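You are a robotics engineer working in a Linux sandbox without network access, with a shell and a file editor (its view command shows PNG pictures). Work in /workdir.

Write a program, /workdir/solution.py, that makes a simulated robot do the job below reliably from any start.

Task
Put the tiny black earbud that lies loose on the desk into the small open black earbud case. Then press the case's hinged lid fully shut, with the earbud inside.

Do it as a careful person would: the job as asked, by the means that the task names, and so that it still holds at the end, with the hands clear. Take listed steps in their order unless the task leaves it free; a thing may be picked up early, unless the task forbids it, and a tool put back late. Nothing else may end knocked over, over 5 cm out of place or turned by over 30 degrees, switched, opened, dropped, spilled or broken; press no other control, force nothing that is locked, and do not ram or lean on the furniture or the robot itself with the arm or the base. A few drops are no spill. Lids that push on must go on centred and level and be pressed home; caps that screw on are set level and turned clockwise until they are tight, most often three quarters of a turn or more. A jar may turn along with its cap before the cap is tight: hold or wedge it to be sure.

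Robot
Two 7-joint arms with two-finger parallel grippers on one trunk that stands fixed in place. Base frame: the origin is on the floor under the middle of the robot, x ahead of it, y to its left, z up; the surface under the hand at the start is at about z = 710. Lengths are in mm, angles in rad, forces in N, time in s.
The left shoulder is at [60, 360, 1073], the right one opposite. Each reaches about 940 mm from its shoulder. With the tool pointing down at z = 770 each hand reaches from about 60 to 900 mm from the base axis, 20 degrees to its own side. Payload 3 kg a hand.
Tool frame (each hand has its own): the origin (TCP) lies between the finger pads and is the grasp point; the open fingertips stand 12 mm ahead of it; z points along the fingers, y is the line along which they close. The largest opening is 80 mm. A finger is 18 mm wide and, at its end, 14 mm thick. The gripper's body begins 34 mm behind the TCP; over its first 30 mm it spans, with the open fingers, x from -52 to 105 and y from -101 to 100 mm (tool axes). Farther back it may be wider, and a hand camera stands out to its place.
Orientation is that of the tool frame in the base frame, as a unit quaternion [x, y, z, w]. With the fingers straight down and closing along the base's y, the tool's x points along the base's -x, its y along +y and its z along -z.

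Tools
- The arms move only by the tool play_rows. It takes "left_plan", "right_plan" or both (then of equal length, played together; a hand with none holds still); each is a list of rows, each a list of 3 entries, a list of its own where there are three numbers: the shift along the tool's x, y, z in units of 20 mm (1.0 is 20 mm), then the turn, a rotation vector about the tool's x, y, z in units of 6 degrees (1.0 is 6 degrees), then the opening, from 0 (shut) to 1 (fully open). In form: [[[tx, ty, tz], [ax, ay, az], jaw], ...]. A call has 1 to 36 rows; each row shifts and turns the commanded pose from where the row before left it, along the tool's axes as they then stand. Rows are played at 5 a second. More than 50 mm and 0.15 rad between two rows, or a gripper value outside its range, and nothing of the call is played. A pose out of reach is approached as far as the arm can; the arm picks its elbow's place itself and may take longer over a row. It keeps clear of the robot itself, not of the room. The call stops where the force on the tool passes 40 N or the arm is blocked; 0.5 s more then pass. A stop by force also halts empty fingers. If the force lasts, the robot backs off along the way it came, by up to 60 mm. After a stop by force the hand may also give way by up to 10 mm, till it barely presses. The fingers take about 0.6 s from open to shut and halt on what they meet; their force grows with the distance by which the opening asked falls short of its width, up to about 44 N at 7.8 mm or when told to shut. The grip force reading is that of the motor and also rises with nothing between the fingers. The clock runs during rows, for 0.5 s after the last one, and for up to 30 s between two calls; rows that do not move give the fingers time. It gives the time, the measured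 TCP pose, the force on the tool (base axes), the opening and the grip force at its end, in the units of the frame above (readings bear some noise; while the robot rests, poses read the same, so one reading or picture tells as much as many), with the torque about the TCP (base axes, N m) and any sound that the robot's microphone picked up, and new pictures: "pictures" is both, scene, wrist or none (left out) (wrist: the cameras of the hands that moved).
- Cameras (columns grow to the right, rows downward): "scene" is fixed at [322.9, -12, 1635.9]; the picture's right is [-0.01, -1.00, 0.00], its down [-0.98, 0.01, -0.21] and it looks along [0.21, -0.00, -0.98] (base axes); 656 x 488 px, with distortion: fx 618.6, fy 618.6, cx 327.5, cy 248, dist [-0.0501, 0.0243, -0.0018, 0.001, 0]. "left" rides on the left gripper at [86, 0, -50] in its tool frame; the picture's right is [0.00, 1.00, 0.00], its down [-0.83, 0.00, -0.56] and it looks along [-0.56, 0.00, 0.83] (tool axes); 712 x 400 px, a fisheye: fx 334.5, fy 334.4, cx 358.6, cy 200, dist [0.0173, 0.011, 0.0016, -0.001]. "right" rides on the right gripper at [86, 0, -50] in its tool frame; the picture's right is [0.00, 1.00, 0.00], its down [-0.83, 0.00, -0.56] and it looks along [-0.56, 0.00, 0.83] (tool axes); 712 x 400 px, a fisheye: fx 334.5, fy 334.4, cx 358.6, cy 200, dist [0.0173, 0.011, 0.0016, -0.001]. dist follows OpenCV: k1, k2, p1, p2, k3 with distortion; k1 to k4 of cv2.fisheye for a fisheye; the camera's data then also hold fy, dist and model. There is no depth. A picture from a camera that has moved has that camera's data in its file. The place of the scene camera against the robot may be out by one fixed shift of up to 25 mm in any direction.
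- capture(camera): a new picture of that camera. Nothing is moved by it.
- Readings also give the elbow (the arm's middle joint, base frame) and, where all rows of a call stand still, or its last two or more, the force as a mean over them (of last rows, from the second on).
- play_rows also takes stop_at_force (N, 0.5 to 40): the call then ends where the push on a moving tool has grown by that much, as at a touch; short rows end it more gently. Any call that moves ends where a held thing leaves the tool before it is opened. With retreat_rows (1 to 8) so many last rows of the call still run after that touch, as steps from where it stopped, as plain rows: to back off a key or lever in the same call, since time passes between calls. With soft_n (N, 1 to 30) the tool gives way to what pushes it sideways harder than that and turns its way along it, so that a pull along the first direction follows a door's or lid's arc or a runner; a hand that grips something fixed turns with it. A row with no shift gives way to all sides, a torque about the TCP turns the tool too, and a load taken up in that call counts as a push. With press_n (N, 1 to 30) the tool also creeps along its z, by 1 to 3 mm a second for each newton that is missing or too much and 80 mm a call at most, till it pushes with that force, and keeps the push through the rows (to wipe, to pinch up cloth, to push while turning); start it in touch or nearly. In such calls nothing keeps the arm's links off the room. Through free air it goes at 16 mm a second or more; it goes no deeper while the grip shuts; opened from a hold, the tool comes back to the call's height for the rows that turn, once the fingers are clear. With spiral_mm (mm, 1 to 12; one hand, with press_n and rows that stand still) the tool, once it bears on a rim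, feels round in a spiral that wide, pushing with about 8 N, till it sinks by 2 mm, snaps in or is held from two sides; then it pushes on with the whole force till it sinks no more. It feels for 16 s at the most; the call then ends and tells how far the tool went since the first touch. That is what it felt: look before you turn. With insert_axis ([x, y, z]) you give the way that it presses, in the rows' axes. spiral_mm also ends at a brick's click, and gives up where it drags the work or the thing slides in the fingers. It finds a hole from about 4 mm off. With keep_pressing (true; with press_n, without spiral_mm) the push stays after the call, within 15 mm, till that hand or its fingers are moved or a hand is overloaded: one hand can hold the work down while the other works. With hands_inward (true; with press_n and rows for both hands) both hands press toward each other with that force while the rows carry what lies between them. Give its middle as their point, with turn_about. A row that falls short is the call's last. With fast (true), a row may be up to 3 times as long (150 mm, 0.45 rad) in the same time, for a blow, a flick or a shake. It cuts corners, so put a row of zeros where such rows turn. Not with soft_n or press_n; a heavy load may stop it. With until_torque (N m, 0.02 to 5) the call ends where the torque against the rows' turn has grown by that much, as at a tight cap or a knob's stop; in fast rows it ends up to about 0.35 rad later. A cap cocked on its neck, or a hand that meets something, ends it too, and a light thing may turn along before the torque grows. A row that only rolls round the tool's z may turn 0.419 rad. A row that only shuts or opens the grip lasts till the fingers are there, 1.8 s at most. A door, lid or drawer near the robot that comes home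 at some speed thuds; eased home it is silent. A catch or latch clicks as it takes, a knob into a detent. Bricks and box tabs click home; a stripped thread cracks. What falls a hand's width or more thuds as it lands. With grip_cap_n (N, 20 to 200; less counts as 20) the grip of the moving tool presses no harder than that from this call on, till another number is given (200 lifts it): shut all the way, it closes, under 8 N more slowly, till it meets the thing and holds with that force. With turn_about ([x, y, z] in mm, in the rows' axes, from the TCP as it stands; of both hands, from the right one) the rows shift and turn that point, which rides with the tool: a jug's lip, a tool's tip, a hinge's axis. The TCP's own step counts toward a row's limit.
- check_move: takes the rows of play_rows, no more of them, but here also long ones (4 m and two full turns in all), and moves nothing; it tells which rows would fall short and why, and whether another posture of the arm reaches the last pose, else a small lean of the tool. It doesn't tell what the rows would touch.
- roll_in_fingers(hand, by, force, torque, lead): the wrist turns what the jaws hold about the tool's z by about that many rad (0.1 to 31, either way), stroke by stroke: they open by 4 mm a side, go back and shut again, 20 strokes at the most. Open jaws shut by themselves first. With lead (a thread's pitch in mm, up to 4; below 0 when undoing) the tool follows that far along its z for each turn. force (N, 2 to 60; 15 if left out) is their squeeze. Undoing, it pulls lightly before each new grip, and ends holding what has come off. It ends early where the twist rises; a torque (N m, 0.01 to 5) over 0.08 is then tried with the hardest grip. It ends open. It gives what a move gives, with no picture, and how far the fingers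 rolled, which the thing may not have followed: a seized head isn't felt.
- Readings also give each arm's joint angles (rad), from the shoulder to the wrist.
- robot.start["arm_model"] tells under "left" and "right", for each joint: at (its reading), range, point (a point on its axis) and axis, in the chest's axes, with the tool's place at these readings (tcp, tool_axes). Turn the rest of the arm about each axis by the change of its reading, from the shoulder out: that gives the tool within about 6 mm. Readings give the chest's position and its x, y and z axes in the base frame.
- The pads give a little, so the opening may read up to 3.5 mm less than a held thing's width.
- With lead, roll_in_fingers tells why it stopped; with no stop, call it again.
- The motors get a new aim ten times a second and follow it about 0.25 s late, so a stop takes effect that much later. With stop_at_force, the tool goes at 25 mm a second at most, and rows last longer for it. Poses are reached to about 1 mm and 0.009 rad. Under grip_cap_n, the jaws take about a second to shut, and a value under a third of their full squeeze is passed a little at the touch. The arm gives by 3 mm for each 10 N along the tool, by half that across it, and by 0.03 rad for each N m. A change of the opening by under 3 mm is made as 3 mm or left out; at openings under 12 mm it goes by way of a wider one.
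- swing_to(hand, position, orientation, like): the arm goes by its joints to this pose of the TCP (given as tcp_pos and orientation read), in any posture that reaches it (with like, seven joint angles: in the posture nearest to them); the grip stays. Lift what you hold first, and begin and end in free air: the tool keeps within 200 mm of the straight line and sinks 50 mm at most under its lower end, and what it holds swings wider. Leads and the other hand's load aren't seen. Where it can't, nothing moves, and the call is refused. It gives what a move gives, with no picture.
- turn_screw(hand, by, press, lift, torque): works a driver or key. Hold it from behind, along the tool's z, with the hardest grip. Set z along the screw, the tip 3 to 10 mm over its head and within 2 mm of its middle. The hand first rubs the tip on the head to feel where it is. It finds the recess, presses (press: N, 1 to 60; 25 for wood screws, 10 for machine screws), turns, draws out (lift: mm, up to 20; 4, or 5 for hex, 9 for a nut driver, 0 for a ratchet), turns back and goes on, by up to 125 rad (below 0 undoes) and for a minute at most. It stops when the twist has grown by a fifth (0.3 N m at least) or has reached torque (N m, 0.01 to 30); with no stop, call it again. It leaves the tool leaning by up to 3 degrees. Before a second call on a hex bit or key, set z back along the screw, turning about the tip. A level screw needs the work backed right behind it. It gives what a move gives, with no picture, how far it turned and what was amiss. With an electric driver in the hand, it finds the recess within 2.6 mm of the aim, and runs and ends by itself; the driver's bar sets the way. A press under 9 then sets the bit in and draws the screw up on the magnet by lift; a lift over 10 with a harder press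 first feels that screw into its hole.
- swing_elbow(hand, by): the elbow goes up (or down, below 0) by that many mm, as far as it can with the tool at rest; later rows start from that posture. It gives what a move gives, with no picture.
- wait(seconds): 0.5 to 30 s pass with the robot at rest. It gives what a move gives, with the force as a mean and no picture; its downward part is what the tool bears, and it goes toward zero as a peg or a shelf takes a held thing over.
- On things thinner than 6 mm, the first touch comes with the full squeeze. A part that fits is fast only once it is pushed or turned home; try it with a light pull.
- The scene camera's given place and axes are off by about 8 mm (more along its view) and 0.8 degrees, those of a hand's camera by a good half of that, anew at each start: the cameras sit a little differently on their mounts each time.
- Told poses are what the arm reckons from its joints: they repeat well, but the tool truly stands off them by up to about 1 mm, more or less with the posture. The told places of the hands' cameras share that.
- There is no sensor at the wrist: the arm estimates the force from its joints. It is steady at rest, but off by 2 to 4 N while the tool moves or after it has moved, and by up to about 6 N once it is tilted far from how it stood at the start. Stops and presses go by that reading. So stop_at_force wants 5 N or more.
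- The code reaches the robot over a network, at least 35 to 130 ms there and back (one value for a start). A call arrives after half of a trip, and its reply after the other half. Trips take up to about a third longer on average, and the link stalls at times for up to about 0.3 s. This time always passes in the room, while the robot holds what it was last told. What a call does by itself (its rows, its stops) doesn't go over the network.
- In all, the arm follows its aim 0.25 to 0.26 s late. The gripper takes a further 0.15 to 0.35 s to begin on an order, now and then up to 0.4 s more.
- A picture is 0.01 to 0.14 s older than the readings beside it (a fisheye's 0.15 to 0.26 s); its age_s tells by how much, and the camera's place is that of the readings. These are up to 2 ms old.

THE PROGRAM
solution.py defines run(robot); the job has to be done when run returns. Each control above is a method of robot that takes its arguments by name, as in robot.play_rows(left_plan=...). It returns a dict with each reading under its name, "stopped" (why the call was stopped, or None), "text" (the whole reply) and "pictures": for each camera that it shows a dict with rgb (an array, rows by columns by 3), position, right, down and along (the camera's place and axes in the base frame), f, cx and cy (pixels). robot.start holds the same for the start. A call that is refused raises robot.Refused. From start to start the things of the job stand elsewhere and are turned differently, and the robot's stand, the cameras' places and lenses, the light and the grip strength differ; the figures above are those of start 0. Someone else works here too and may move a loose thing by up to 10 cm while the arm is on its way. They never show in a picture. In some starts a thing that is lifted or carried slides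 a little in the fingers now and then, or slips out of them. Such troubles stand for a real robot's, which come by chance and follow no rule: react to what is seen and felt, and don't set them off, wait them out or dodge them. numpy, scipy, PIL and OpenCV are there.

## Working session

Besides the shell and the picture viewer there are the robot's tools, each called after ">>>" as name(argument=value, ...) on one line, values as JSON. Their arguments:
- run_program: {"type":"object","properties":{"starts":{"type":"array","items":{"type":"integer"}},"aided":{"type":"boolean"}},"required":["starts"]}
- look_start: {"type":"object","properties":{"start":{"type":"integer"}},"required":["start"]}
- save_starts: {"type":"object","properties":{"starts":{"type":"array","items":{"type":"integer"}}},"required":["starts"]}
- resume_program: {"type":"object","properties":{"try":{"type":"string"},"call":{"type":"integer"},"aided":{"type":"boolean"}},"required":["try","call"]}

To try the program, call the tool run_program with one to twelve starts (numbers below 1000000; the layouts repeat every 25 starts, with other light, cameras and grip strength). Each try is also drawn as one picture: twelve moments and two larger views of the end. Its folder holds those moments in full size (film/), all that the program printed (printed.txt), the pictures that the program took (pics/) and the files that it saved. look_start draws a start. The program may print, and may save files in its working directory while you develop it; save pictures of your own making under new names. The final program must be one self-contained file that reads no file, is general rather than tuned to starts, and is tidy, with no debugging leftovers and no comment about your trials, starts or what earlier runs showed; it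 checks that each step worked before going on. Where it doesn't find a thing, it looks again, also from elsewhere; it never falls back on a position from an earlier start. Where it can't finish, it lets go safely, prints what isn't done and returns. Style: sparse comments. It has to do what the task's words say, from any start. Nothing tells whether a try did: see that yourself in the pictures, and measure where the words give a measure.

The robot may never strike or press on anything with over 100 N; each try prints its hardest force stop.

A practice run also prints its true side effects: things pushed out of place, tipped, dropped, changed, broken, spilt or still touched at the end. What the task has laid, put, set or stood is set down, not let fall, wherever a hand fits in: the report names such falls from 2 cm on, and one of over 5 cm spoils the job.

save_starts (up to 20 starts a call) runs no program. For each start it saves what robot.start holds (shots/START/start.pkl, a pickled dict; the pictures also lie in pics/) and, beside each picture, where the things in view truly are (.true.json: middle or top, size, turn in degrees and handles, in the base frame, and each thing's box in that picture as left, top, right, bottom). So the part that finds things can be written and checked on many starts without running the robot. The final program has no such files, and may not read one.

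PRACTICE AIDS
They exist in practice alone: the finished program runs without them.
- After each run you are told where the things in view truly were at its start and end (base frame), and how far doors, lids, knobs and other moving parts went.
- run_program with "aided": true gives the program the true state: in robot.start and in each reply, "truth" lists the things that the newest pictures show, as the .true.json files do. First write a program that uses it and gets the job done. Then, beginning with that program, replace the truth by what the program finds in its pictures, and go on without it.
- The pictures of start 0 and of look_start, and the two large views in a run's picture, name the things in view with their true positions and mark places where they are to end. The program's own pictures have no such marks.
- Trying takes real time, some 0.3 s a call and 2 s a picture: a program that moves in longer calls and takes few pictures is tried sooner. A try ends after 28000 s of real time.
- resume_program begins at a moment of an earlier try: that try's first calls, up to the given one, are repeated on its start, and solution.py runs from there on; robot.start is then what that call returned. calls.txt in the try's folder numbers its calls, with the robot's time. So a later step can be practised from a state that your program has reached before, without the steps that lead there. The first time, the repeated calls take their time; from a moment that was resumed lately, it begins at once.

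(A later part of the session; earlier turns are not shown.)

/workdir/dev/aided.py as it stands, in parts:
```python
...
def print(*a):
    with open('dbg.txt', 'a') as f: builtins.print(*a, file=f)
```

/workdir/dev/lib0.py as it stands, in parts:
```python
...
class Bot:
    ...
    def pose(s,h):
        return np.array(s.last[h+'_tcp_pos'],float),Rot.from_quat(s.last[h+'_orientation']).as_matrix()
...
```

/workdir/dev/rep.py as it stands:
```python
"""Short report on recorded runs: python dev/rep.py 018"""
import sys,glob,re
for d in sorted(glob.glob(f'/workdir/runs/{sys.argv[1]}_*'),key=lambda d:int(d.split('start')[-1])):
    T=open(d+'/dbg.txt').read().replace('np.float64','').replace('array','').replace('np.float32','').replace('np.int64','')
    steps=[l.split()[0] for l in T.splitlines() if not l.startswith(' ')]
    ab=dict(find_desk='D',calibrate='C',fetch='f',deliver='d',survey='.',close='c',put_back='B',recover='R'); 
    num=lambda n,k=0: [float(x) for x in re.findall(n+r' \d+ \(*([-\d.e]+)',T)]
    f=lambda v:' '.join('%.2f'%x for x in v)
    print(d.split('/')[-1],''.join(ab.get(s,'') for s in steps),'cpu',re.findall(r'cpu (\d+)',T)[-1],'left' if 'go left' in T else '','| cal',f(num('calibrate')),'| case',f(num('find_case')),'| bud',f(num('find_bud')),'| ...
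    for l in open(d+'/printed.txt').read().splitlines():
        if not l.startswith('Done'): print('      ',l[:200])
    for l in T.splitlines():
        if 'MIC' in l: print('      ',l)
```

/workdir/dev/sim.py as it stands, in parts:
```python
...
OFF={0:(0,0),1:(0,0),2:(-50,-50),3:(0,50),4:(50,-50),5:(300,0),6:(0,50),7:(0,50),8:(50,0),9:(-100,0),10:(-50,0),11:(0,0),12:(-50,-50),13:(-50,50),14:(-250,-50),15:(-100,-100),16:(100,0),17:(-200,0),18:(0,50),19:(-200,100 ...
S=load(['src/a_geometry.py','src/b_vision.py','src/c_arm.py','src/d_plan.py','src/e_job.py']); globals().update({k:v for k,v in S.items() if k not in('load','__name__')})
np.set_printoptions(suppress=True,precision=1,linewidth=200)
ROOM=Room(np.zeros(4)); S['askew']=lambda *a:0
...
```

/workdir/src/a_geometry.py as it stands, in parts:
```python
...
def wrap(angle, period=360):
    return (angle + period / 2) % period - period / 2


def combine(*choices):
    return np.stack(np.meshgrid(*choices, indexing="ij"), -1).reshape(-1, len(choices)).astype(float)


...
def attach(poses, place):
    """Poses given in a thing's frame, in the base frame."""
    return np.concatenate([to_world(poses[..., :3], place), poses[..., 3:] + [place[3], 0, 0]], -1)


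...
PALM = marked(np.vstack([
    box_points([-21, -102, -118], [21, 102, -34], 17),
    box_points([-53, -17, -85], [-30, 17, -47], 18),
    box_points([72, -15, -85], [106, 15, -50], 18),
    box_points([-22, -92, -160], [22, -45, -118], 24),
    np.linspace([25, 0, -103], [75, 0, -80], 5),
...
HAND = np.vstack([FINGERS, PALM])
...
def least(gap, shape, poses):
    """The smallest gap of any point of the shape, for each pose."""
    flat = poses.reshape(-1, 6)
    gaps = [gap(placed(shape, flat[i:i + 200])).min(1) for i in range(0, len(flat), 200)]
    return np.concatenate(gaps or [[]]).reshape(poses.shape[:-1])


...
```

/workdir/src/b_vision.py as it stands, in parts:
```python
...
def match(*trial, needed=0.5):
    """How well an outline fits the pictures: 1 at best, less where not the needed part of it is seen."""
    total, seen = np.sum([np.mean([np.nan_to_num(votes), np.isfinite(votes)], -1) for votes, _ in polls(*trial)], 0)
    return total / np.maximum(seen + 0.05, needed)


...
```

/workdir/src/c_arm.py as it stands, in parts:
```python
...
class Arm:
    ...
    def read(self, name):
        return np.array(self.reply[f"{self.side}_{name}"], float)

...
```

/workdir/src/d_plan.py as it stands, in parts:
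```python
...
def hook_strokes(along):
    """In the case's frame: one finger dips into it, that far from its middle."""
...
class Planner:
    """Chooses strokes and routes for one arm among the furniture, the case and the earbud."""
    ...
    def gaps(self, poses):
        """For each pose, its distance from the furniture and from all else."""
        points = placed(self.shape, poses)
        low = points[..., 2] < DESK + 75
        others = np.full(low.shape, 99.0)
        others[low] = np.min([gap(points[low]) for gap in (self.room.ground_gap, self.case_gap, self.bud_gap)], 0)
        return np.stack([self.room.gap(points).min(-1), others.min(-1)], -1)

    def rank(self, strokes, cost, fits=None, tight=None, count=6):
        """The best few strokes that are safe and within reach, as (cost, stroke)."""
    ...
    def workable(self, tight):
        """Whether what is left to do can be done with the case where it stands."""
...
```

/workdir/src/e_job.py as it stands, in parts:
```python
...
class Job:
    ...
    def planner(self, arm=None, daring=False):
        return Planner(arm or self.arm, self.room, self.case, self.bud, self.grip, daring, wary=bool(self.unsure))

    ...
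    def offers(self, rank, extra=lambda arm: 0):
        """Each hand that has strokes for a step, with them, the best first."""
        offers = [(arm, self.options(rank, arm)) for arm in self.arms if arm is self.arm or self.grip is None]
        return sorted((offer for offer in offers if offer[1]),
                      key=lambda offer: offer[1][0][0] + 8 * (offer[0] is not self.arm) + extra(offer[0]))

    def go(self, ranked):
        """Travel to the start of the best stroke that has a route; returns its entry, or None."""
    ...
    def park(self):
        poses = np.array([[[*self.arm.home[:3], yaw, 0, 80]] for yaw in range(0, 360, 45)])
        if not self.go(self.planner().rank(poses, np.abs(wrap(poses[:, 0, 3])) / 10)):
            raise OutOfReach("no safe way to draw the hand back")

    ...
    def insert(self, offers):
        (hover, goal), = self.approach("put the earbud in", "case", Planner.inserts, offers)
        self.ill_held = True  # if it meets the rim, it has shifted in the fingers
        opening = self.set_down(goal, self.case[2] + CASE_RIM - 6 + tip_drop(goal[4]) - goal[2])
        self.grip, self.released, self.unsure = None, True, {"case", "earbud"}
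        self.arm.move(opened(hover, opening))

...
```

```bash
cd /workdir; python dev/rep.py 027 | head -60; cat /tmp/mc0.txt /tmp/mc1.txt | cut -c1-330
```

```text
027_start100 DCfd.c.c. cpu 25  | cal 0.92 | case 0.95 0.92 0.91 0.93 | bud 0.94 0.37 | slip 0.95 0.92 0.84 0.86 | askew -1.49 | filled 0.68 | feel -1.3
027_start102 DCfR.f.fd.fd.c.c. cpu 59  | cal 0.92 | case 0.95 0.93 0.94 0.94 0.94 0.93 0.92 | bud 0.95 0.94 0.93 0.44 | slip 0.08 0.91 0.95 0.93 0.88 0.91 0.86 | askew -0.47 -1.36 | filled 0.71 | feel -1.3
       Trying again: the case is not seen where it was.
027_start103 DCfd.c.c. cpu 29  | cal 0.90 | case 0.90 0.85 0.87 0.90 | bud 0.96 0.42 | slip 0.95 0.72 0.90 0.91 | askew -0.71 | filled 0.75 | feel -0.6
027_start106 DCfd.c.c. cpu 38  | cal 0.79 0.82 0.78 0.79 0.78 | case 0.86 0.87 0.68 0.86 0.71 | bud 0.94 0.53 0.34 | slip 0.94 0.87 0.81 0.78 | askew -0.16 | filled 0.44 0.81 | feel -1.1
027_start108 DCfR.f.fd.c.c.B. cpu 98  | cal 0.92 | case 0.95 0.80 0.93 0.94 0.93 0.93 0.89 | bud 0.96 0.91 0.23 | slip 0.11 0.64 0.94 0.84 0.94 0.93 0.53 | askew -0.87 | filled 0.83 | feel -0.6
       Trying again: the case is not seen where it was.
027_start125 DCfd.c.c. cpu 26  | cal 0.91 | case 0.95 0.94 0.91 0.93 | bud 0.93 0.45 | slip 0.95 0.91 0.79 0.90 | askew -1.48 | filled 0.82 | feel -0.8
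027_start126 DCf.fd.c.c.B. cpu 78  | cal 0.93 | case 0.95 0.85 0.64 0.94 0.93 0.94 0.93 | bud 0.94 0.45 | slip 0.93 0.95 0.90 0.94 0.93 0.90 | askew -1.64 | filled 0.92 | feel -0.3
027_start127 DCf.f.fd.c.c. cpu 46  | cal 0.91 | case 0.95 0.93 0.94 0.92 0.92 0.91 | bud 0.95 0.39 | slip 0.68 0.86 0.91 0.81 0.91 0.91 | askew -0.94 | filled 0.66 | feel -0.6
seed 0 [520. -60.] 110 | 0 ok room 20 j 0.34 rows 343 laden 31 z47 stray 0.00 t22 grip[p0 r26 o46 d1] put[p0 r21 fall3 tilt0] shut[p0 r49] shut[p0 r63] put[p-6 r23]
seed 1 [577.  92.] 75 | 1 ok room 3 j 0.27 rows 389 laden 31 z47 stray 0.70 t104 draw[p-30 r12 105mm] grip[p-18 r65 o46 d3] put[p-24 r20 fall1 tilt-6] shut[p0 r23] shut[p-18 r22] put[p-24 r3]
seed 2 [659.  70.] 23 | 2 ok room 14 j 0.10 rows 627 laden 65 z46 stray 0.63 t32 draw[p-30 r14 30mm] grip[p-30 r20 o64 d4] LAY grip[p0 r16 o80 d6] put[p0 r22 fall11 tilt0] shut[p0 r17] shut[p6 r19] putL[p48 r14]
seed 3 [533.  95.] 194 | 3 ok room 19 j 0.18 rows 420 laden 46 z47 stray 0.00 t34 draw[p-36 r19 90mm] grip[p-12 r57 o46 d0] put[p-30 r21 fall1 tilt-18] shut[p-24 r23] shut[p-30 r22] put[p-24 r27]
seed 4 [573.  76.] 170 | 4 ok room 7 j 0.36 rows 480 laden 29 z77 stray 0.70 t151 draw[p-30 r12 30mm] draw[p18 r18 30mm] grip[p24 r36 o46 d13] put[p24 r8 fall26 tilt0] shut[p24 r19] shut[p24 r24] put[p-24 r10]
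seed 5 [627.  -5.] 93 | 5 FAIL room 49 j 0.34 rows 124 laden 0 z0 stray 1.62 t65 no safe way to grip the earbud.
seed 6 [510.  55.] 34 | 6 ok room 18 j 0.27 rows 298 laden 22 z47 stray 0.23 t21 draw[p-30 r22 45mm] grip[p-12 r57 o46 d0] put[p-24 r20 fall1 tilt-12] shut[p-24 r21] shut[p-12 r25]
seed 7 [618.  16.] -113 | 7 ok room 7 j 0.35 rows 334 laden 28 z48 stray 0.82 t20 draw[p-24 r25 45mm] grip[p-6 r7 o80 d-32] put[p0 r28 fall1 tilt6] shut[p18 r27] shut[p18 r24]
seed 8 [567. -20.] 134 | 8 ok room 14 j 0.36 rows 351 laden 35 z48 stray 0.70 t116 grip[p6 r25 o46 d-3] put[p6 r29 fall14 tilt0] shut[p-18 r22] shut[p0 r23] put[p-24 r15]
seed 9 [615. -42.] 176 | 9 ok room 9 j 0.35 rows 330 laden 27 z46 stray 0.28 t10 grip[p0 r9 o46 d-2] put[p0 r26 fall11 tilt0] shut[p0 r39] shut[p0 r40] put[p18 r22]
seed 10 [529.  17.] -18 | 10 ok room 20 j 0.14 rows 325 laden 23 z47 stray 0.00 t24 grip[p-18 r67 o46 d8] put[p-24 r26 fall1 tilt-6] shut[p-48 r23] shut[p-30 r21] put[p-36 r21]
seed 11 [575. 179.] -166 | 11 FAIL room 21 j 0.29 rows 130 laden 0 z0 stray 1.45 t38 no safe way to grip the earbud.
seed 12 [563.  47.] -121 | 12 ok room 19 j 0.33 rows 326 laden 48 z52 stray 0.61 t13 draw[p-24 r23 90mm] grip[p18 r25 o46 d1] put[p18 r26 fall14 tilt0] shut[p0 r23] shut[p0 r27]
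seed 50 [549.  84.] 128 | 0 ok room 9 j 0.11 rows 369 laden 65 z57 stray 0.70 t29 draw[p30 r9 90mm] grip[p0 r26 o46 d1] LAY grip[p24 r46 o46 d0] put[p24 r16 fall31 tilt0] shut[p36 r27] shut[p36 r24] hand is not drawn back.
seed 51 [576.  90.] 67 | 1 ok room 2 j 0.12 rows 532 laden 31 z47 stray 0.70 t114 drawL[p48 r23 105mm] gripL[p18 r71 o46 d3] putL[p24 r23 fall1 tilt6] shutL[p0 r24] shutL[p0 r23] putL[p-24 r2]
seed 52 [606. -42.] 8 | 2 ok room 19 j 0.19 rows 353 laden 37 z48 stray 0.52 t19 grip[p-24 r21 o80 d-14] put[p-18 r26 fall1 tilt6] shut[p0 r38] shut[p0 r25] put[p6 r22]
seed 53 [567.  71.] 171 | 3 ok room 9 j 0.30 rows 413 laden 30 z80 stray 0.00 t16 draw[p42 r9 105mm] grip[p-24 r61 o46 d0] put[p-24 r17 fall18 tilt0] shut[p-30 r23] shut[p-24 r25] put[p-30 r26]
seed 54 [517. 110.] 155 | 4 ok room 22 j 0.23 rows 430 laden 52 z50 stray 0.28 t132 draw[p-42 r23 105mm] grip[p-12 r28 o46 d1] put[p-30 r29 fall1 tilt-18] shut[p-36 r27] shut[p-24 r22] put[p-24 r23]
seed 55 [482.  -1.] 111 | 5 ok room 8 j 0.34 rows 516 laden 49 z48 stray 0.52 t25 gripL[p-36 r8 o46 d39] LAY gripL[p-18 r25 o64 d0] putL[p-18 r45 fall14 tilt0] shutL[p0 r26] shutL[p0 r34] putL[p36 r26]
seed 56 [540.  15.] 1 | 6 ok room 21 j 0.14 rows 325 laden 22 z47 stray 0.33 t12 grip[p-18 r62 o46 d0] put[p-24 r23 fall1 tilt-6] shut[p-48 r23] shut[p-36 r26] put[p-36 r21]
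seed 57 [572.  11.] -149 | 7 FAIL room 20 j 0.35 rows 165 laden 0 z0 stray 1.47 t129 draw[p30 r21 30mm] no safe way to grip the earbud.
seed 58 [569. 158.] 121 | 8 FAIL room 22 j 0.33 rows 129 laden 0 z0 stray 1.83 t93 no safe way to grip the earbud.
seed 59 [496. -45.] 152 | 9 ok room 19 j 0.31 rows 347 laden 33 z46 stray 0.33 t12 grip[p6 r19 o64 d10] put[p6 r46 fall1 tilt0] shut[p0 r32] shut[p0 r46] put[p-24 r23]
seed 60 [567.  26.] -31 | 10 ok room 8 j 0.25 rows 398 laden 23 z47 stray 0.28 t14 grip[p-12 r60 o46 d8] put[p-30 r15 fall1 tilt-18] shut[p30 r21] shut[p24 r18] put[p-30 r8]
seed 61 [508.  60.] -146 | 11 ok room 16 j 0.11 rows 432 laden 57 z57 stray 0.70 t67 draw[p-24 r32 45mm] grip[p30 r23 o46 d3] put[p30 r21 fall11 tilt0] shut[p24 r24] shut[p12 r22] put[p-24 r18]
```

```bash
cd /workdir; cat > /tmp/nudges.py <<'E'
import glob,re,os,numpy as np
OFF={0:(0,0),1:(0,0),2:(-50,-50),3:(0,50),4:(50,-50),5:(300,0),6:(0,50),7:(0,50),8:(50,0),9:(-100,0),10:(-50,0),11:(0,0),12:(-50,-50),13:(-50,50),14:(-250,-50),15:(-100,-100),16:(100,0),17:(-200,0),18:(0,50),19:(-200,100),20:(0,50),21:(-200,0),22:(-50,50),23:(0,0),24:(0,-50)}
for d in sorted(glob.glob('runs/0*')):
    f=os.path.join(d,'dbg.txt')
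    if not os.path.exists(f): continue
    n=int(d.split('start')[1]); prev=None; step=None
    for l in open(f):
        if not l.startswith(' '): step=l.split()[0]
        m=re.match(r'\s+truth \[([^\]]*)\] (\S+) (\S+) (None|\[[^\]]*\]) (\S+)',l)
        if m:
            c=np.array([*map(float,m[1].split(',')),float(m[2])]); b=None if m[4]=='None' else np.array([*map(float,m[4].split(',')),float(m[5])])
            if prev is not None and np.linalg.norm(c[:2]-prev[0][:2])>15 and not moved: print(d,step,'case',prev[0][:2]-OFF[n%25],prev[0][3],'->',c[:2]-OFF[n%25],c[3],'d%.0f'%np.linalg.norm(c[:2]-prev[0][:2]),'bud',None if prev[1] is None else prev[1][:2]-OFF[n%25]); break
            if prev is not None and b is not None and prev[1] is not None and np.linalg.norm(b[:2]-prev[1][:2])>15 and not moved: print(d,step,'BUD',prev[1][:2]-OFF[n%25],'->',b[:2]-OFF[n%25]); break
            moved = step=='survey' or step=='deliver'
            if moved: break
            prev=(c,b if b is not None else prev and prev[1])
E
python /tmp/nudges.py; ls runs | wc -l; sed -n 1,40p runs/027_start108/dbg.txt
```

```text
85
find_desk call 0 cpu 1 
     truth [595.0, 70.0, 720.0] 139.0 100.0 [696.0, -9.0, 716.0] -33.0
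calibrate call 5 cpu 2 [500. -85. 710.   0.]
   go right ('5', array([ 587.,   25., 1022.,    0.,   20.,   44.]))
     truth [595.0, 70.0, 720.0] 139.0 100.0 [696.0, -9.0, 716.0] -33.0
   go right ('5', array([630., -48., 926.,  90.,   0.,  10.]))
     truth [595.0, 70.0, 720.0] 139.0 100.0 [696.0, -9.0, 716.0] -33.0
     calibrate 2 (np.float32(0.9242298), array([493.34, -92.58, 710.  ,  -0.01]))
     find_case 2 (np.float32(0.94553405), array([594.88,  70.11, 710.  , 139.26,  99.1 ]))
     find_bud 2 (np.float32(0.9609027), array([696.58,  -8.76, 710.  , 326.83]))
fetch call 11 cpu 5 
   go right ('52', array([599., -74., 752., 149., -30.,  80.]))
     truth [545.0, 118.0, 720.0] 158.0 100.0 None None
     slip 3 (np.float32(0.11199506), np.float32(0.13331085), array([0.  , 0.75, 0.  ]))
recover call 14 cpu 25 
survey call 16 cpu 25 
   go right ('59', array([644.,  41., 883., 149.,   2.,  60.]))
     truth [545.0, 118.0, 720.0] 158.0 100.0 [696.0, -9.0, 716.0] -33.0
     find_case 4 (np.float32(0.8039489), array([545.12, 118.47, 710.  , 157.66, 100.67]))
     find_bud 4 (np.float32(0.9147074), array([696.55,  -9.74, 710.  , 326.82]))
fetch call 19 cpu 26 
   go right ('63', array([503., -20., 752., -22., -36.,  80.]))
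     truth [545.0, 118.0, 720.0] 158.0 100.0 [696.0, -9.0, 716.0] -33.0
     slip 5 (np.float32(0.6435145), np.float32(0.029287755), array([1.5, 0. , 0. ]))
survey call 25 cpu 33 
   go right ('28', array([495.,  53., 814., -22.,  -8.,  60.]))
     truth [534.0, 26.0, 720.0] 169.0 100.0 [696.0, -9.0, 716.0] -33.0
     find_case 6 (np.float32(0.92991513), array([534.76,  25.32, 710.  , 169.23, 100.68]))
fetch call 28 cpu 34 
   go right ('13', array([697., -10., 725., 144.,  12.,  46.]))
     truth [534.0, 26.0, 720.0] 169.0 100.0 [696.0, -9.0, 716.0] -33.0
     slip 7 (np.float32(0.9372698), np.float32(0.0), array([0.  , 0.75, 0.  ]))
     truth [534.0, 26.0, 720.0] 169.0 100.0 [696.0, -9.0, 745.0] -36.0
     askew 8 -0.8674748
deliver call 37 cpu 36 
   go right ('49', array([525.,  27., 746., -91.,  12.,  14.]))
     truth [534.0, 26.0, 720.0] 169.0 100.0 [524.0, 25.0, 747.0] 89.0
     slip 9 (np.float32(0.8434893), np.float32(0.0), array([-0.75,  0.75,  0.  ]))
survey call 45 cpu 39 
   go right ('3', array([534.,  14., 819., -91.,  17.,  60.]))Traceback (most recent call last):
  File "/tmp/nudges.py", line 11, in <module>
    c=np.array([*map(float,m[1].split(',')),float(m[2])]); b=None if m[4]=='None' else np.array([*map(float,m[4].split(',')),float(m[5])])
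                                                                                                ^^^^^^^^^^^^^^^^^^^^^^^^^^^^^^^^^^^^^^^^^
ValueError: could not convert string to float: '[641.0'
```

```bash
cd /workdir; python - <<'E'
s=open('/tmp/nudges.py').read()
s=s.replace("(None|\\[[^\\]]*\\]) (\\S+)',l)","(None|\\[[^\\]\\[]*\\]) (None|[-\\d.]+)$',l)").replace("prev=None; step=None","prev=None; step=None; moved=False")
open('/tmp/nudges.py','w').write(s)
E
python /tmp/nudges.py; cat /tmp/mc0.txt /tmp/mc1.txt | grep -v " ok " | cut -c1-330
```

```text
seed 5 [627.  -5.] 93 | 5 FAIL room 49 j 0.34 rows 124 laden 0 z0 stray 1.62 t65 no safe way to grip the earbud.
seed 11 [575. 179.] -166 | 11 FAIL room 21 j 0.29 rows 130 laden 0 z0 stray 1.45 t38 no safe way to grip the earbud.
seed 57 [572.  11.] -149 | 7 FAIL room 20 j 0.35 rows 165 laden 0 z0 stray 1.47 t129 draw[p30 r21 30mm] no safe way to grip the earbud.
seed 58 [569. 158.] 121 | 8 FAIL room 22 j 0.33 rows 129 laden 0 z0 stray 1.83 t93 no safe way to grip the earbud.Traceback (most recent call last):
  File "/tmp/nudges.py", line 11, in <module>
    c=np.array([*map(float,m[1].split(',')),float(m[2])]); b=None if m[4]=='None' else np.array([*map(float,m[4].split(',')),float(m[5])])
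                                                                                                ^^^^^^^^^^^^^^^^^^^^^^^^^^^^^^^^^^^^^^^^^
ValueError: could not convert string to float: '[641.0'
```

```bash
cd /workdir; cat > /tmp/nudges.py <<'E'
import glob,re,os,numpy as np
OFF={0:(0,0),1:(0,0),2:(-50,-50),3:(0,50),4:(50,-50),5:(300,0),6:(0,50),7:(0,50),8:(50,0),9:(-100,0),10:(-50,0),11:(0,0),12:(-50,-50),13:(-50,50),14:(-250,-50),15:(-100,-100),16:(100,0),17:(-200,0),18:(0,50),19:(-200,100),20:(0,50),21:(-200,0),22:(-50,50),23:(0,0),24:(0,-50)}
seen=set()
for d in sorted(glob.glob('runs/0*')):
    f=os.path.join(d,'dbg.txt')
    if not os.path.exists(f): continue
    n=int(d.split('start')[1]); prev=None; step=None; last=None
    for l in open(f):
        if not l.startswith(' '): last,step=step,l.split()[0]
        m=re.match(r'\s+truth \[([\d., -]*)\] (\S+) (\S+) (None|\[[\d., -]*\]) (None|[-\d.]+)$',l)
        if step=='survey' and last!='recover' or step=='deliver': break
        if m:
            c=np.array([*map(float,m[1].split(',')),float(m[2])]); b=None if m[4]=='None' else np.array([*map(float,m[4].split(',')),float(m[5])])
            if prev is not None and np.linalg.norm(c[:2]-prev[0][:2])>15: print(d,step,'case',prev[0][:2]-OFF[n%25],prev[0][3],'->',c[:2]-OFF[n%25],c[3],'d%.0f'%np.linalg.norm(c[:2]-prev[0][:2]),'bud',None if prev[1] is None else prev[1][:2]-OFF[n%25]); break
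            if prev is not None and b is not None and prev[1] is not None and np.linalg.norm(b[:2]-prev[1][:2])>15: print(d,step,'BUD',prev[1][:2]-OFF[n%25],'->',b[:2]-OFF[n%25]); break
            prev=(c,b if b is not None else prev and prev[1])
E
python /tmp/nudges.py; ls runs
```

```text
003_start23
004_start0
005_start24
006_start12
007_start0
007_start2
008_start0
008_start25
008_start50
009_start0
009_start25
009_start50
010_start0
010_start25
010_start50
010_start75
011_start50
011_start75
012_start50
012_start75
013_start0
013_start10
013_start16
013_start19
013_start22
013_start3
014_start0
015_start0
015_start18
016_start21
016_start23
016_start5
016_start7
017_start100
018_start101
018_start102
018_start103
018_start104
018_start105
018_start106
018_start107
018_start108
019_start110
020_start101
020_start102
020_start103
020_start104
020_start106
020_start107
021_start24
022_start6
023_start104
023_start107
023_start109
023_start114
023_start117
023_start119
024_start104
024_start109
024_start114
024_start117
025_start107
025_start111
025_start112
025_start113
025_start115
025_start116
025_start118
025_start119
026_start101
026_start102
026_start105
026_start120
026_start121
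026_start122
026_start123
026_start124
027_start100
027_start102
027_start103
027_start106
027_start108
027_start125
027_start126
027_start127Traceback (most recent call last):
  File "/tmp/nudges.py", line 13, in <module>
    c=np.array([*map(float,m[1].split(',')),float(m[2])]); b=None if m[4]=='None' else np.array([*map(float,m[4].split(',')),float(m[5])])
                                                                                                ^^^^^^^^^^^^^^^^^^^^^^^^^^^^^^^^^^^^^^^^^
ValueError: could not convert string to float: '[641.0'
```

```bash
cd /workdir; sed -i "s/m\[4\].split(',')/m[4].strip('[]').split(',')/" /tmp/nudges.py; python /tmp/nudges.py
```

```text
runs/018_start101 fetch case [518. 112.] 79.0 -> [593.  98.] 79.0 d76 bud [608. -72.]
runs/023_start107 fetch BUD [683.  65.] -> [658.  54.]
runs/023_start109 fetch BUD [667.  13.] -> [662.  -3.]
runs/023_start119 fetch BUD [563.   7.] -> [578.   0.]
runs/024_start109 fetch BUD [667.  13.] -> [663.  -3.]
runs/024_start117 fetch BUD [509. 120.] -> [480. 111.]
runs/025_start107 fetch BUD [683.  65.] -> [658.  54.]
runs/025_start115 fetch BUD [560.  37.] -> [581.   5.]
runs/025_start118 fetch case [485. 105.] 155.0 -> [516.  59.] 141.0 d55 bud [646.   5.]
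runs/025_start119 fetch BUD [563.   7.] -> [565. -18.]
runs/026_start101 fetch case [518. 112.] 79.0 -> [494.  51.] 59.0 d66 bud [608. -72.]
runs/026_start102 fetch case [663.   9.] 7.0 -> [710.  80.] 30.0 d85 bud [499.  92.]
runs/026_start105 fetch BUD [522.  67.] -> [487.  56.]
runs/026_start120 fetch case [498.  77.] 175.0 -> [517.  22.] 163.0 d58 bud [456.   2.]
runs/026_start123 fetch BUD [582. 105.] -> [600.  81.]
runs/026_start124 fetch BUD [576.  10.] -> [576. -17.]
runs/027_start102 fetch case [663.   9.] 7.0 -> [702.  65.] 25.0 d68 bud [499.  92.]
runs/027_start108 fetch case [545.  70.] 139.0 -> [495. 118.] 158.0 d69 bud [646.  -9.]
```

```bash
sleep 570; cat /tmp/mc0.txt /tmp/mc1.txt | wc -l
```

```text
66
```

```bash
sleep 570; cat /tmp/mc0.txt /tmp/mc1.txt | wc -l
```

```text
96
```

```bash
sleep 400; cat /tmp/mc0.txt /tmp/mc1.txt | wc -l;  cat /tmp/mc0.txt /tmp/mc1.txt | grep -E "FAIL|no safe|not drawn|Trace|Error|room [0-4] |room -" | cut -c1-300
```

```text
100
seed 1 [577.  92.] 75 | 1 ok room 3 j 0.27 rows 389 laden 31 z47 stray 0.70 t104 draw[p-30 r12 105mm] grip[p-18 r65 o46 d3] put[p-24 r20 fall1 tilt-6] shut[p0 r23] shut[p-18 r22] put[p-24 r3]
seed 5 [627.  -5.] 93 | 5 FAIL room 49 j 0.34 rows 124 laden 0 z0 stray 1.62 t65 no safe way to grip the earbud.
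seed 11 [575. 179.] -166 | 11 FAIL room 21 j 0.29 rows 130 laden 0 z0 stray 1.45 t38 no safe way to grip the earbud.
seed 15 [516. -26.] -181 | 15 ok room 8 j 0.17 rows 322 laden 24 z48 stray 0.00 t8 grip[p-24 r8 o46 d4] put[p0 r26 fall1 tilt24] shut[p-12 r24] shut[p0 r38] put[p-18 r29] hand is not drawn back.
seed 16 [593.  47.] -136 | 16 FAIL room 19 j 0.12 rows 145 laden 0 z0 stray 2.10 t53 draw[p42 r19 120mm] hand is not drawn back. no safe way to draw the hand back.
seed 18 [570. 154.] 158 | 18 FAIL room 20 j 0.31 rows 133 laden 0 z0 stray 1.97 t54 no safe way to grip the earbud.
seed 19 [564.  89.] 78 | 19 ok room 4 j 0.22 rows 411 laden 20 z47 stray 0.70 t53 draw[p42 r4 120mm] grip[p-24 r22 o46 d-8] put[p-24 r25 fall18 tilt0] shut[p-24 r26] shut[p-24 r26] put[p-12 r12]
seed 23 [520.  71.] -71 | 23 ok room 9 j 0.21 rows 375 laden 63 z52 stray 0.72 t41 draw[p-30 r22 75mm] grip[p-30 r9 o80 d-18] put[p-24 r20 fall5 tilt6] shut[p-36 r27] shut[p0 r23] no safe way to grip the earbud.
seed 33 [543. 147.] 132 | 8 FAIL room 17 j 0.29 rows 122 laden 0 z0 stray 1.55 t44 no safe way to grip the earbud.
seed 36 [553. 188.] -151 | 11 FAIL room 22 j 0.32 rows 130 laden 0 z0 stray 1.34 t19 no safe way to grip the earbud.
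seed 46 [728.  79.] -56 | 21 ok room 9 j 0.23 rows 549 laden 59 z143 stray 0.63 t55 draw[p6 r10 45mm] draw[p0 r10 45mm] draw[p-6 r15 45mm] grip[p6 r58 o46 d10] put[p6 r11 fall14 tilt0] shut[p6 r24] shut[p0 r22] put[p0 r12] no safe way to grip the earbud.
seed 50 [549.  84.] 128 | 0 ok room 9 j 0.11 rows 369 laden 65 z57 stray 0.70 t29 draw[p30 r9 90mm] grip[p0 r26 o46 d1] LAY grip[p24 r46 o46 d0] put[p24 r16 fall31 tilt0] shut[p36 r27] shut[p36 r24] hand is not drawn back.
seed 51 [576.  90.] 67 | 1 ok room 2 j 0.12 rows 532 laden 31 z47 stray 0.70 t114 drawL[p48 r23 105mm] gripL[p18 r71 o46 d3] putL[p24 r23 fall1 tilt6] shutL[p0 r24] shutL[p0 r23] putL[p-24 r2]
seed 57 [572.  11.] -149 | 7 FAIL room 20 j 0.35 rows 165 laden 0 z0 stray 1.47 t129 draw[p30 r21 30mm] no safe way to grip the earbud.
seed 58 [569. 158.] 121 | 8 FAIL room 22 j 0.33 rows 129 laden 0 z0 stray 1.83 t93 no safe way to grip the earbud.
seed 66 [602.  74.] -134 | 16 ok room 3 j 0.19 rows 570 laden 35 z50 stray 0.70 t118 drawL[p48 r23 105mm] grip[p-18 r29 o46 d-12] put[p-18 r26 fall14 tilt0] shut[p18 r26] shut[p0 r25] put[p-24 r3]
seed 68 [536. 159.] 161 | 18 FAIL room 15 j 0.26 rows 127 laden 0 z0 stray 1.48 t56 no safe way to grip the earbud.
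seed 76 [552.  19.] 88 | 1 ok room 4 j 0.29 rows 355 laden 32 z47 stray 0.70 t55 grip[p-12 r71 o46 d3] put[p-30 r11 fall1 tilt-18] shut[p-42 r22] shut[p-36 r22] put[p-24 r4]
seed 88 [574.  71.] -38 | 13 ok room 15 j 0.10 rows 391 laden 35 z49 stray 0.33 t90 draw[p36 r15 60mm] grip[p36 r21 o46 d-7] put[p36 r22 fall14 tilt0] draw[p30 r29 30mm] shut[p42 r24] shut[p42 r25] put[p42 r24] hand is not drawn back.
seed 93 [560.  98.] 153 | 18 FAIL room 29 j 0.31 rows 118 laden 0 z0 stray 1.50 t54 no safe way to grip the earbud.
seed 96 [676.  22.] -43 | 21 FAIL room 11 j 0.19 rows 453 laden 27 z46 stray 1.94 t228 draw[p-30 r21 30mm] grip[p-6 r72 o46 d10] put[p-6 r11 fall18 tilt0] shut[p-30 r22] shut[p-24 r24] no safe way to put the case back.
```

```bash
cd /workdir; cat > dev/h1.py <<'E'
from sim import *
cases={11:(575,179,-166),18:(570,154,158),33:(543,147,132),36:(553,188,-151),58:(569,158,121),68:(536,159,161),93:(560,98,153),57:(572,11,-149)}
ROOM.corner=np.array([442.5,-92.5,710,0.])
for P in (np.arange(-48,49,6),np.arange(-48,73,6)):
  S['PITCHES']=P; hook_strokes.cache_clear()
  for seed,c in cases.items():
    case=np.array([c[0],c[1],710,c[2],100.]); out=[]
    for along in (-16,16):
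        st,cost=hook_strokes(along); st=attach(st,case)
        ok=least(ROOM.ground_gap,PALM,st).min(1)>5; st=st[ok]
        g=least(ROOM.gap,HAND,st).min(1)
        for i in np.argsort(-g)[:2]: out.append('%d: %.0f y%.0f p%.0f'%(along,g[i],wrap(st[i,1,3]),st[i,1,4]))
    print(seed,c,out)
E
export OMP_NUM_THREADS=1; python dev/h1.py
```

```text
11 (575, 179, -166) ['-16: -5 y-176 p-36', '-16: -6 y-176 p-36', '16: -9 y-76 p-24', '16: -9 y-76 p-24']
18 (570, 154, 158) ['-16: 10 y-172 p-36', '-16: 3 y-162 p-36', '16: -6 y-42 p-24', '16: -7 y-32 p-30']
33 (543, 147, 132) ['-16: -5 y-68 p48', '-16: -8 y-168 p-36', '16: 3 y-58 p-18', '16: 2 y-58 p-18']
36 (553, 188, -151) ['-16: -7 y-31 p-30', '-16: -8 y-11 p-36', '16: -8 y-41 p-30', '16: -9 y-1 p-12']
58 (569, 158, 121) ['-16: 6 y-169 p-36', '-16: 5 y-179 p-36', '16: -7 y-79 p-24', '16: -7 y-89 p-18']
68 (536, 159, 161) ['-16: -9 y-99 p-24', '-16: -9 y-99 p-24', '16: 3 y-59 p-12', '16: 1 y-59 p-12']
93 (560, 98, 153) ['-16: 7 y-167 p-36', '-16: 6 y-167 p-36', '16: 3 y-57 p-36', '16: -2 y-17 p-42']
57 (572, 11, -149) ['-16: 10 y121 p0', '-16: 10 y121 p0', '16: 58 y-139 p48', '16: 57 y-129 p48']
11 (575, 179, -166) ['-16: -5 y-176 p-36', '-16: -6 y-176 p-36', '16: -9 y-76 p-24', '16: -9 y-76 p-24']
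18 (570, 154, 158) ['-16: 10 y-172 p-36', '-16: 3 y-162 p-36', '16: -6 y-42 p-24', '16: -7 y-32 p-30']
33 (543, 147, 132) ['-16: -5 y-68 p48', '-16: -8 y-168 p-36', '16: 3 y-58 p-18', '16: 2 y-58 p-18']
36 (553, 188, -151) ['-16: -7 y-31 p-30', '-16: -8 y-11 p-36', '16: -8 y-41 p-30', '16: -9 y-1 p-12']
58 (569, 158, 121) ['-16: 6 y-169 p-36', '-16: 5 y-179 p-36', '16: -7 y-79 p-24', '16: -7 y-89 p-18']
68 (536, 159, 161) ['-16: -9 y-9 p54', '-16: -9 y-99 p-24', '16: 3 y-59 p-12', '16: 1 y-59 p-12']
93 (560, 98, 153) ['-16: 7 y-167 p-36', '-16: 6 y-167 p-36', '16: 3 y-57 p-36', '16: -2 y-17 p-42']
57 (572, 11, -149) ['-16: 21 y171 p60', '-16: 19 y-179 p60', '16: 61 y-129 p54', '16: 60 y-139 p54']
```

```bash
cd /workdir; cat > /tmp/p1.py <<'E'
import sys; sys.path.insert(0,'/workdir/dev')
src=open('/workdir/dev/mc.py').read()
head,loop=src.split('for seed in',1)
exec(head)
_park=Job.park
def park(s):
    try: return _park(s)
    except OutOfReach:
        if not getattr(s,'told',0):
            s.told=1; a=s.arm; q=a.read('joint angles')
            poses = np.array([[[*s.arm.home[:3], yaw, 0, 80]] for yaw in range(0, 360, 45)])
            rk=s.planner().rank(poses, np.abs(wrap(poses[:, 0, 3])) / 10)
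            print(a.side,a.pose,'q',np.array2string(q,precision=2),'slack',np.array2string(np.minimum(q-a.limits[:,0],a.limits[:,1]-q),precision=2),'gaps',s.planner().gaps(a.pose[None]),[(round(c),st[0,3].round()) for c,st in rk],file=sys.stderr)
        raise
Job.park=park
exec('for seed in'+loop)
E
export OMP_NUM_THREADS=1; python /tmp/p1.py 15,16, > /tmp/o1 2>&1 & python /tmp/p1.py 50,88, > /tmp/o2 2>&1; wait; cat /tmp/o1 /tmp/o2 | cut -c1-400
```

```text
right [330.6 -90.3 813.8  12.   -8.   60. ] q [ 0.55  0.41  0.43  2.34  2.43 -0.41 -1.75] slack [2.31 1.32 2.43 0.69 0.43 0.17 1.9 ] gaps [[54.6 99. ]] []
seed 15 [516. -26.] -181 | 15 ok room 8 j 0.17 rows 322 laden 24 z48 stray 0.00 t25 grip[p-24 r8 o46 d4] put[p0 r26 fall1 tilt24] shut[p-12 r24] shut[p0 r38] put[p-18 r29] hand is not drawn back.
right [559.9  -1.1 815.2 214.2  27.   60. ] q [ 1.02  0.79 -0.64  1.82 -1.86 -0.44 -1.11] slack [1.85 0.94 2.22 1.22 1.01 0.14 2.54] gaps [[43.8 99. ]] []
seed 16 [593.  47.] -136 | 16 FAIL room 19 j 0.12 rows 145 laden 0 z0 stray 2.10 t69 draw[p42 r19 120mm] hand is not drawn back. no safe way to draw the hand back.
right [559.2 -23.1 815.2 241.9  27.   60. ] q [ 0.46  0.74 -0.08  1.71 -2.27 -0.45 -1.42] slack [2.4  0.98 2.78 1.33 0.59 0.12 2.23] gaps [[44.9 99. ]] []
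seed 50 [549.  84.] 128 | 0 ok room 9 j 0.11 rows 369 laden 65 z57 stray 0.70 t32 draw[p30 r9 90mm] grip[p0 r26 o46 d1] LAY grip[p24 r46 o46 d0] put[p24 r16 fall31 tilt0] shut[p36 r27] shut[p36 r24] hand is not drawn back.
right [535.1  34.6 812.1 255.8  32.   60. ] q [ 0.36  0.82  0.12  1.64 -2.31 -0.46 -1.61] slack [2.5  0.91 2.74 1.4  0.56 0.12 2.04] gaps [[50. 99.]] []
seed 88 [574.  71.] -38 | 13 ok room 15 j 0.10 rows 391 laden 35 z49 stray 0.33 t122 draw[p36 r15 60mm] grip[p36 r21 o46 d-7] put[p36 r22 fall14 tilt0] draw[p30 r29 30mm] shut[p42 r24] shut[p42 r25] put[p42 r24] hand is not drawn back.
```

```bash
cd /workdir; ls runs/018_start101 runs/026_start102; grep -h truth runs/018_start101/dbg.txt | uniq | cut -c1-120; echo; grep -h truth runs/026_start102/dbg.txt | uniq | cut -c1-120; tail -5 runs/018_start101/printed.txt; grep -v truth runs/018_start101/dbg.txt | tail -30 | cut -c1-200
```

```text
runs/018_start101:
calls.txt
dbg.txt
film
film.png
log.pkl
pics
printed.txt
solution.py

runs/026_start102:
calls.txt
dbg.txt
film
film.png
log.pkl
moves.pkl
pics
printed.txt
solution.py
     truth [518.0, 112.0, 720.0] 79.0 100.0 [608.0, -72.0, 716.0] 69.0
     truth [593.0, 98.0, 720.0] 79.0 100.0 [608.0, -72.0, 716.0] 69.0
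     truth [567.0, 2.0, 720.0] 69.0 100.0 [608.0, -72.0, 716.0] 69.0
     truth [567.0, 2.0, 720.0] 69.0 100.0 [504.0, 26.0, 749.0] -21.0
     truth [567.0, 2.0, 720.0] 69.0 100.0 [459.0, 43.0, 820.0] -21.0
     truth [567.0, 2.0, 720.0] 69.0 100.0 [573.0, 0.0, 746.0] -21.0
     truth [567.0, 2.0, 720.0] 69.0 100.0 [567.0, 2.0, 720.0] -21.0
     truth [561.0, 3.0, 720.0] 65.0 55.3 [561.0, 3.0, 720.0] -25.0
     truth [562.0, 3.0, 720.0] 65.0 -0.0 [562.0, 3.0, 720.0] -25.0
     truth [486.0, 96.0, 720.0] 60.0 -0.0 [486.0, 97.0, 720.0] -29.0

     truth [613.0, -41.0, 720.0] 7.0 100.0 [449.0, 42.0, 716.0] 146.0
     truth [660.0, 30.0, 720.0] 30.0 100.0 [449.0, 42.0, 716.0] 146.0
     truth [660.0, 30.0, 720.0] 30.0 100.0 [422.0, 38.0, 741.0] 131.0
     truth [660.0, 30.0, 720.0] 30.0 100.0 [514.0, -77.0, 716.0] 149.0
     truth [632.0, 9.0, 720.0] 29.0 100.0 [514.0, -77.0, 716.0] 149.0
     truth [632.0, 9.0, 720.0] 29.0 100.0 [514.0, -79.0, 746.0] 150.0
     truth [632.0, 9.0, 720.0] 29.0 100.0 [514.0, -80.0, 716.0] 150.0
     truth [632.0, 9.0, 720.0] 29.0 100.0 [512.0, -81.0, 745.0] 149.0
     truth [632.0, 9.0, 720.0] 29.0 100.0 [513.0, -79.0, 716.0] 149.0
     truth [632.0, 9.0, 720.0] 29.0 100.0 [512.0, -80.0, 746.0] 145.0
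     truth [632.0, 9.0, 720.0] 29.0 100.0 [623.0, 3.0, 747.0] 110.0
     truth [632.0, 9.0, 720.0] 29.0 100.0 [623.0, 3.0, 720.0] 110.0
     truth [625.0, 20.0, 720.0] 39.0 43.4 [614.0, 19.0, 720.0] 129.0
     truth [626.0, 20.0, 720.0] 39.0 -0.0 [615.0, 18.0, 720.0] 129.0
     truth [626.0, 20.0, 720.0] 39.0 -0.0 None None
     truth [642.0, 25.0, 720.0] 18.0 0.2 None None
Trying again: the case is not seen where it was.
Trying again: the case is not seen where it was.
Trying again: the arm stopped: stopped in row 2 (right hand): the force on the tool changed by as much as was asked; the commanded pose now lies on the row's line, as far along as the tool got.
Done: the earbud is in the case and the lid is shut.
    STOP 52 stopped in row 5 (right hand): the force on the tool changed by as much as was asked; the commanded pose now lies on the row's line, as far along as the tool got | clock: 135.6 / left_tcp_
survey call 54 cpu 40 
   go right ('30', array([555., -30., 814.,  69.,  -8.,  60.]))
     find_case 13 (np.float64(0.9298362050737653), array([567.21,   2.21, 710.  ,  68.46, 100.44]))
     find_bud 13 (np.float64(0.4719506800174713), array([ 544.22, -100.57,  714.  ,    0.82]))
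     glint 13 0.8649392
close call 57 cpu 42 
   go right ('12', array([531., -27., 785., 108.,   0.,  80.]))
     slip 14 (np.float64(0.9013265044042552), np.float64(0.0), array([0., 0., 0.]))
     feel -0.3
survey call 68 cpu 43 
   go right ('23', array([575., -22., 816., 108.,  -3.,  60.]))
     find_case 15 (np.float64(0.9107840628851027), array([561.3 ,   2.3 , 710.  ,  64.64,  55.08]))
close call 71 cpu 44 
   go right ('13', array([608., -15., 781.,  65., -18.,  80.]))
     slip 16 (np.float64(0.9117671421595982), np.float64(0.0015673750922793328), array([0.  , 0.75, 0.  ]))
     heard: click
survey call 78 cpu 46 
   go right ('28', array([546., -29., 814.,  65.,  -8.,  60.]))
     find_case 17 (np.float64(0.9245017028990246), array([561.44,   3.02, 710.  ,  66.48,  -5.07]))
put_back call 81 cpu 46 
   go right ('166', array([470.,  69., 764.,  60., -24.,  58.]))
     slip 18 (np.float64(0.8576156979515439), np.float64(0.0), array([ 0.  , -0.75,  0.  ]))
    STOP 89 stopped in row 2 (right hand): the force on the tool changed by as much as was asked; the commanded pose now lies on the row's line, as far along as the tool got | clock: 237.2 / left_tcp_
recover call 89 cpu 165 
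survey call 91 cpu 165 
   go right ('29', array([544., -28., 814.,  60.,  -8.,  60.]))
     find_case 19 (np.float64(0.9255963399265352), array([485.43,  96.63, 710.  ,  59.26,  -7.26]))
None call 94 cpu 166 
   go right ('7', array([ 390., -440., 1080.,   -0.,    0.,   80.]))
```

```bash
cd /workdir; python - <<'E'
s=open('src/e_job.py').read()
old='''        poses = np.array([[[*self.arm.home[:3], yaw, 0, 80]] for yaw in range(0, 360, 45)])
        if not self.go(self.planner().rank(poses, np.abs(wrap(poses[:, 0, 3])) / 10)):
'''
new='''        poses = combine(*self.arm.home[:3, None], range(-180, 180, 45), range(-40, 41, 20), [80])
        if not self.go(self.planner().rank(poses[:, None], np.abs(poses[:, 3:5]) @ [0.1, 0.5])):
'''
assert old in s; open('src/e_job.py','w').write(s.replace(old,new))
E
cat > /tmp/p2.py <<'E'
import sys; sys.path.insert(0,'/workdir/dev')
src=open('/workdir/dev/mc.py').read()
head,loop=src.split('for seed in',1)
exec(head)
_fetch=Job.fetch; N=[0]
def fetch(s):
    N[0]+=1
    if N[0]<4:
        print('fetch',s.case,s.bud,'roomy',[s.planner(a).workable(12) for a in s.arms],'picks',[(a.side,[(round(c),st[1].round()) for c,st in r[:2]]) for a,r in s.offers(Planner.picks)],file=sys.stderr)
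    return _fetch(s)
Job.fetch=fetch
exec('for seed in'+loop)
E
export OMP_NUM_THREADS=1; python /tmp/p1.py 15,16,50,88, > /tmp/o1 2>&1 & python /tmp/p2.py 57, > /tmp/o2 2>&1; wait; cat /tmp/o1 /tmp/o2 | cut -c1-400
```

```text
right [330.6 -90.3 813.8  12.   -8.   60. ] q [ 0.55  0.41  0.43  2.34  2.43 -0.41 -1.75] slack [2.31 1.32 2.43 0.69 0.43 0.17 1.9 ] gaps [[54.6 99. ]] []
seed 15 [516. -26.] -181 | 15 ok room 8 j 0.17 rows 322 laden 24 z48 stray 0.00 t25 grip[p-24 r8 o46 d4] put[p0 r26 fall1 tilt24] shut[p-12 r24] shut[p0 r38] put[p-18 r29] hand is not drawn back.
right [559.9  -1.1 815.2 214.2  27.   60. ] q [ 1.02  0.79 -0.64  1.82 -1.86 -0.44 -1.11] slack [1.85 0.94 2.22 1.22 1.01 0.14 2.54] gaps [[43.8 99. ]] []
seed 16 [593.  47.] -136 | 16 FAIL room 19 j 0.12 rows 145 laden 0 z0 stray 2.10 t67 draw[p42 r19 120mm] hand is not drawn back. no safe way to draw the hand back.
seed 50 [549.  84.] 128 | 0 ok room 9 j 0.11 rows 400 laden 65 z57 stray 0.70 t16 draw[p30 r9 90mm] grip[p0 r26 o46 d1] LAY grip[p24 r46 o46 d0] put[p24 r16 fall31 tilt0] shut[p36 r27] shut[p36 r24]
seed 88 [574.  71.] -38 | 13 ok room 15 j 0.10 rows 521 laden 35 z49 stray 0.28 t25 draw[p36 r15 60mm] grip[p36 r21 o46 d-7] put[p36 r22 fall14 tilt0] shutL[p18 r21] shutL[p0 r23] putL[p-12 r17]
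fetch [ 572.2   61.2  710.  -149.2  100. ] [683. 115. 710. -28.] roomy [True, False] picks []
fetch [ 550.6   50.9  710.  -151.6  100. ] [683. 115. 710. -28.] roomy [True, True] picks [('right', [(224, array([688., 100., 726., 198.,  18.,  64.]))])]
fetch [ 550.6   50.9  710.  -151.6  100. ] [683. 115. 710. -28.] roomy [True, True] picks [('right', [(224, array([688., 100., 726., 198.,  18.,  64.]))])]
seed 57 [572.  11.] -149 | 7 FAIL room 20 j 0.35 rows 165 laden 0 z0 stray 1.47 t149 draw[p30 r21 30mm] no safe way to grip the earbud.
```

```bash
cd /workdir; grep -h "Trying" runs/*/printed.txt | cut -c1-110 | sed 's/row [0-9]*/row N/' | sort | uniq -c | sort -rn; grep -l -i "left the\|slipped\|nothing is between" runs/*/printed.txt runs/*/dbg.txt; cat > /tmp/p3.py <<'E'
import sys; sys.path.insert(0,'/workdir/dev')
src=open('/workdir/dev/mc.py').read()
head,loop=src.split('for seed in',1)
exec(head)
_park=Job.park
def park(s):
    try: return _park(s)
    except OutOfReach:
        if not getattr(s,'told',0):
            s.told=1; a=s.arm; q=a.read('joint angles'); print(a.limits.T,file=sys.stderr)
            poses=combine((200,300,390,480),(-300,-370,-440),(850,950,1080),range(-180,180,45),(-40,-20,0,20,40),[80])
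            rk=s.planner().rank(poses[:,None], np.abs(poses[:, 3:5]) @ [0.1, 0.5],count=30)
            print(len(rk),[(round(c),st[0].round().tolist()) for c,st in rk[:12]],file=sys.stderr)
        raise
Job.park=park
exec('for seed in'+loop)
E
export OMP_NUM_THREADS=1; python /tmp/p3.py 15, > /tmp/o1 2>&1 & python /tmp/p3.py 16, > /tmp/o2 2>&1; wait; cat /tmp/o1 /tmp/o2 | cut -c1-900
```

```text
      9 Trying again: the case is not seen where it was.
      7 Trying again: the arm stopped: stopped in row N (right hand): the force on the tool changed by as much as was 
      3 Trying again: no safe way to put the case back.
      2 Trying again: the finger did not meet the lid.
      1 Trying again: the arm stopped: stopped in row N (right hand): the held thing left the tool; the commanded pose
      1 Trying again: the arm stopped: stopped in row N (right hand): the held thing left the tool; the commanded pos
      1 Trying again: the arm stopped: stopped in row N (left hand): the force on the tool changed by as much as was a
runs/018_start107/printed.txt
runs/020_start107/printed.txt
runs/018_start107/dbg.txt
runs/020_start107/dbg.txt
[[-2.9 -1.7 -2.9  0.1 -2.9 -0.6 -3.6]
 [ 2.9  1.7  2.9  3.   2.9  3.1  2.1]]
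30 [(14, [390.0, -300.0, 850.0, 0.0, -20.0, 80.0]), (15, [480.0, -300.0, 850.0, 0.0, -20.0, 80.0]), (15, [390.0, -370.0, 850.0, 0.0, -20.0, 80.0]), (15, [480.0, -370.0, 850.0, 0.0, -20.0, 80.0]), (16, [480.0, -440.0, 850.0, 0.0, -20.0, 80.0]), (17, [390.0, -440.0, 850.0, 0.0, -20.0, 80.0]), (19, [390.0, -300.0, 850.0, 45.0, -20.0, 80.0]), (21, [390.0, -440.0, 850.0, -45.0, -20.0, 80.0]), (21, [390.0, -370.0, 850.0, -45.0, -20.0, 80.0]), (21, [390.0, -370.0, 850.0, 45.0, -20.0, 80.0]), (22, [480.0, -300.0, 850.0, 45.0, -20.0, 80.0]), (23, [480.0, -440.0, 850.0, -45.0, -20.0, 80.0])]
seed 15 [516. -26.] -181 | 15 ok room 8 j 0.17 rows 322 laden 24 z48 stray 0.00 t27 grip[p-24 r8 o46 d4] put[p0 r26 fall1 tilt24] shut[p-12 r24] shut[p0 r38] put[p-18 r29] hand is not drawn back.
[[-2.9 -1.7 -2.9  0.1 -2.9 -0.6 -3.6]
 [ 2.9  1.7  2.9  3.   2.9  3.1  2.1]]
30 [(24, [300.0, -300.0, 850.0, 225.0, 0.0, 80.0]), (25, [300.0, -370.0, 850.0, 225.0, 0.0, 80.0]), (25, [300.0, -440.0, 850.0, 225.0, 0.0, 80.0]), (29, [390.0, -300.0, 850.0, 225.0, 20.0, 80.0]), (30, [390.0, -370.0, 850.0, 225.0, 20.0, 80.0]), (30, [300.0, -370.0, 850.0, 180.0, 0.0, 80.0]), (31, [300.0, -440.0, 850.0, 180.0, 0.0, 80.0]), (33, [390.0, -370.0, 850.0, 135.0, 20.0, 80.0]), (33, [480.0, -300.0, 850.0, 180.0, 20.0, 80.0]), (34, [480.0, -370.0, 850.0, 180.0, 20.0, 80.0]), (35, [480.0, -440.0, 850.0, 180.0, 20.0, 80.0]), (35, [390.0, -300.0, 850.0, 180.0, 20.0, 80.0])]
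seed 16 [593.  47.] -136 | 16 FAIL room 19 j 0.12 rows 145 laden 0 z0 stray 2.10 t86 draw[p42 r19 120mm] hand is not drawn back. no safe way to draw the hand back.
```

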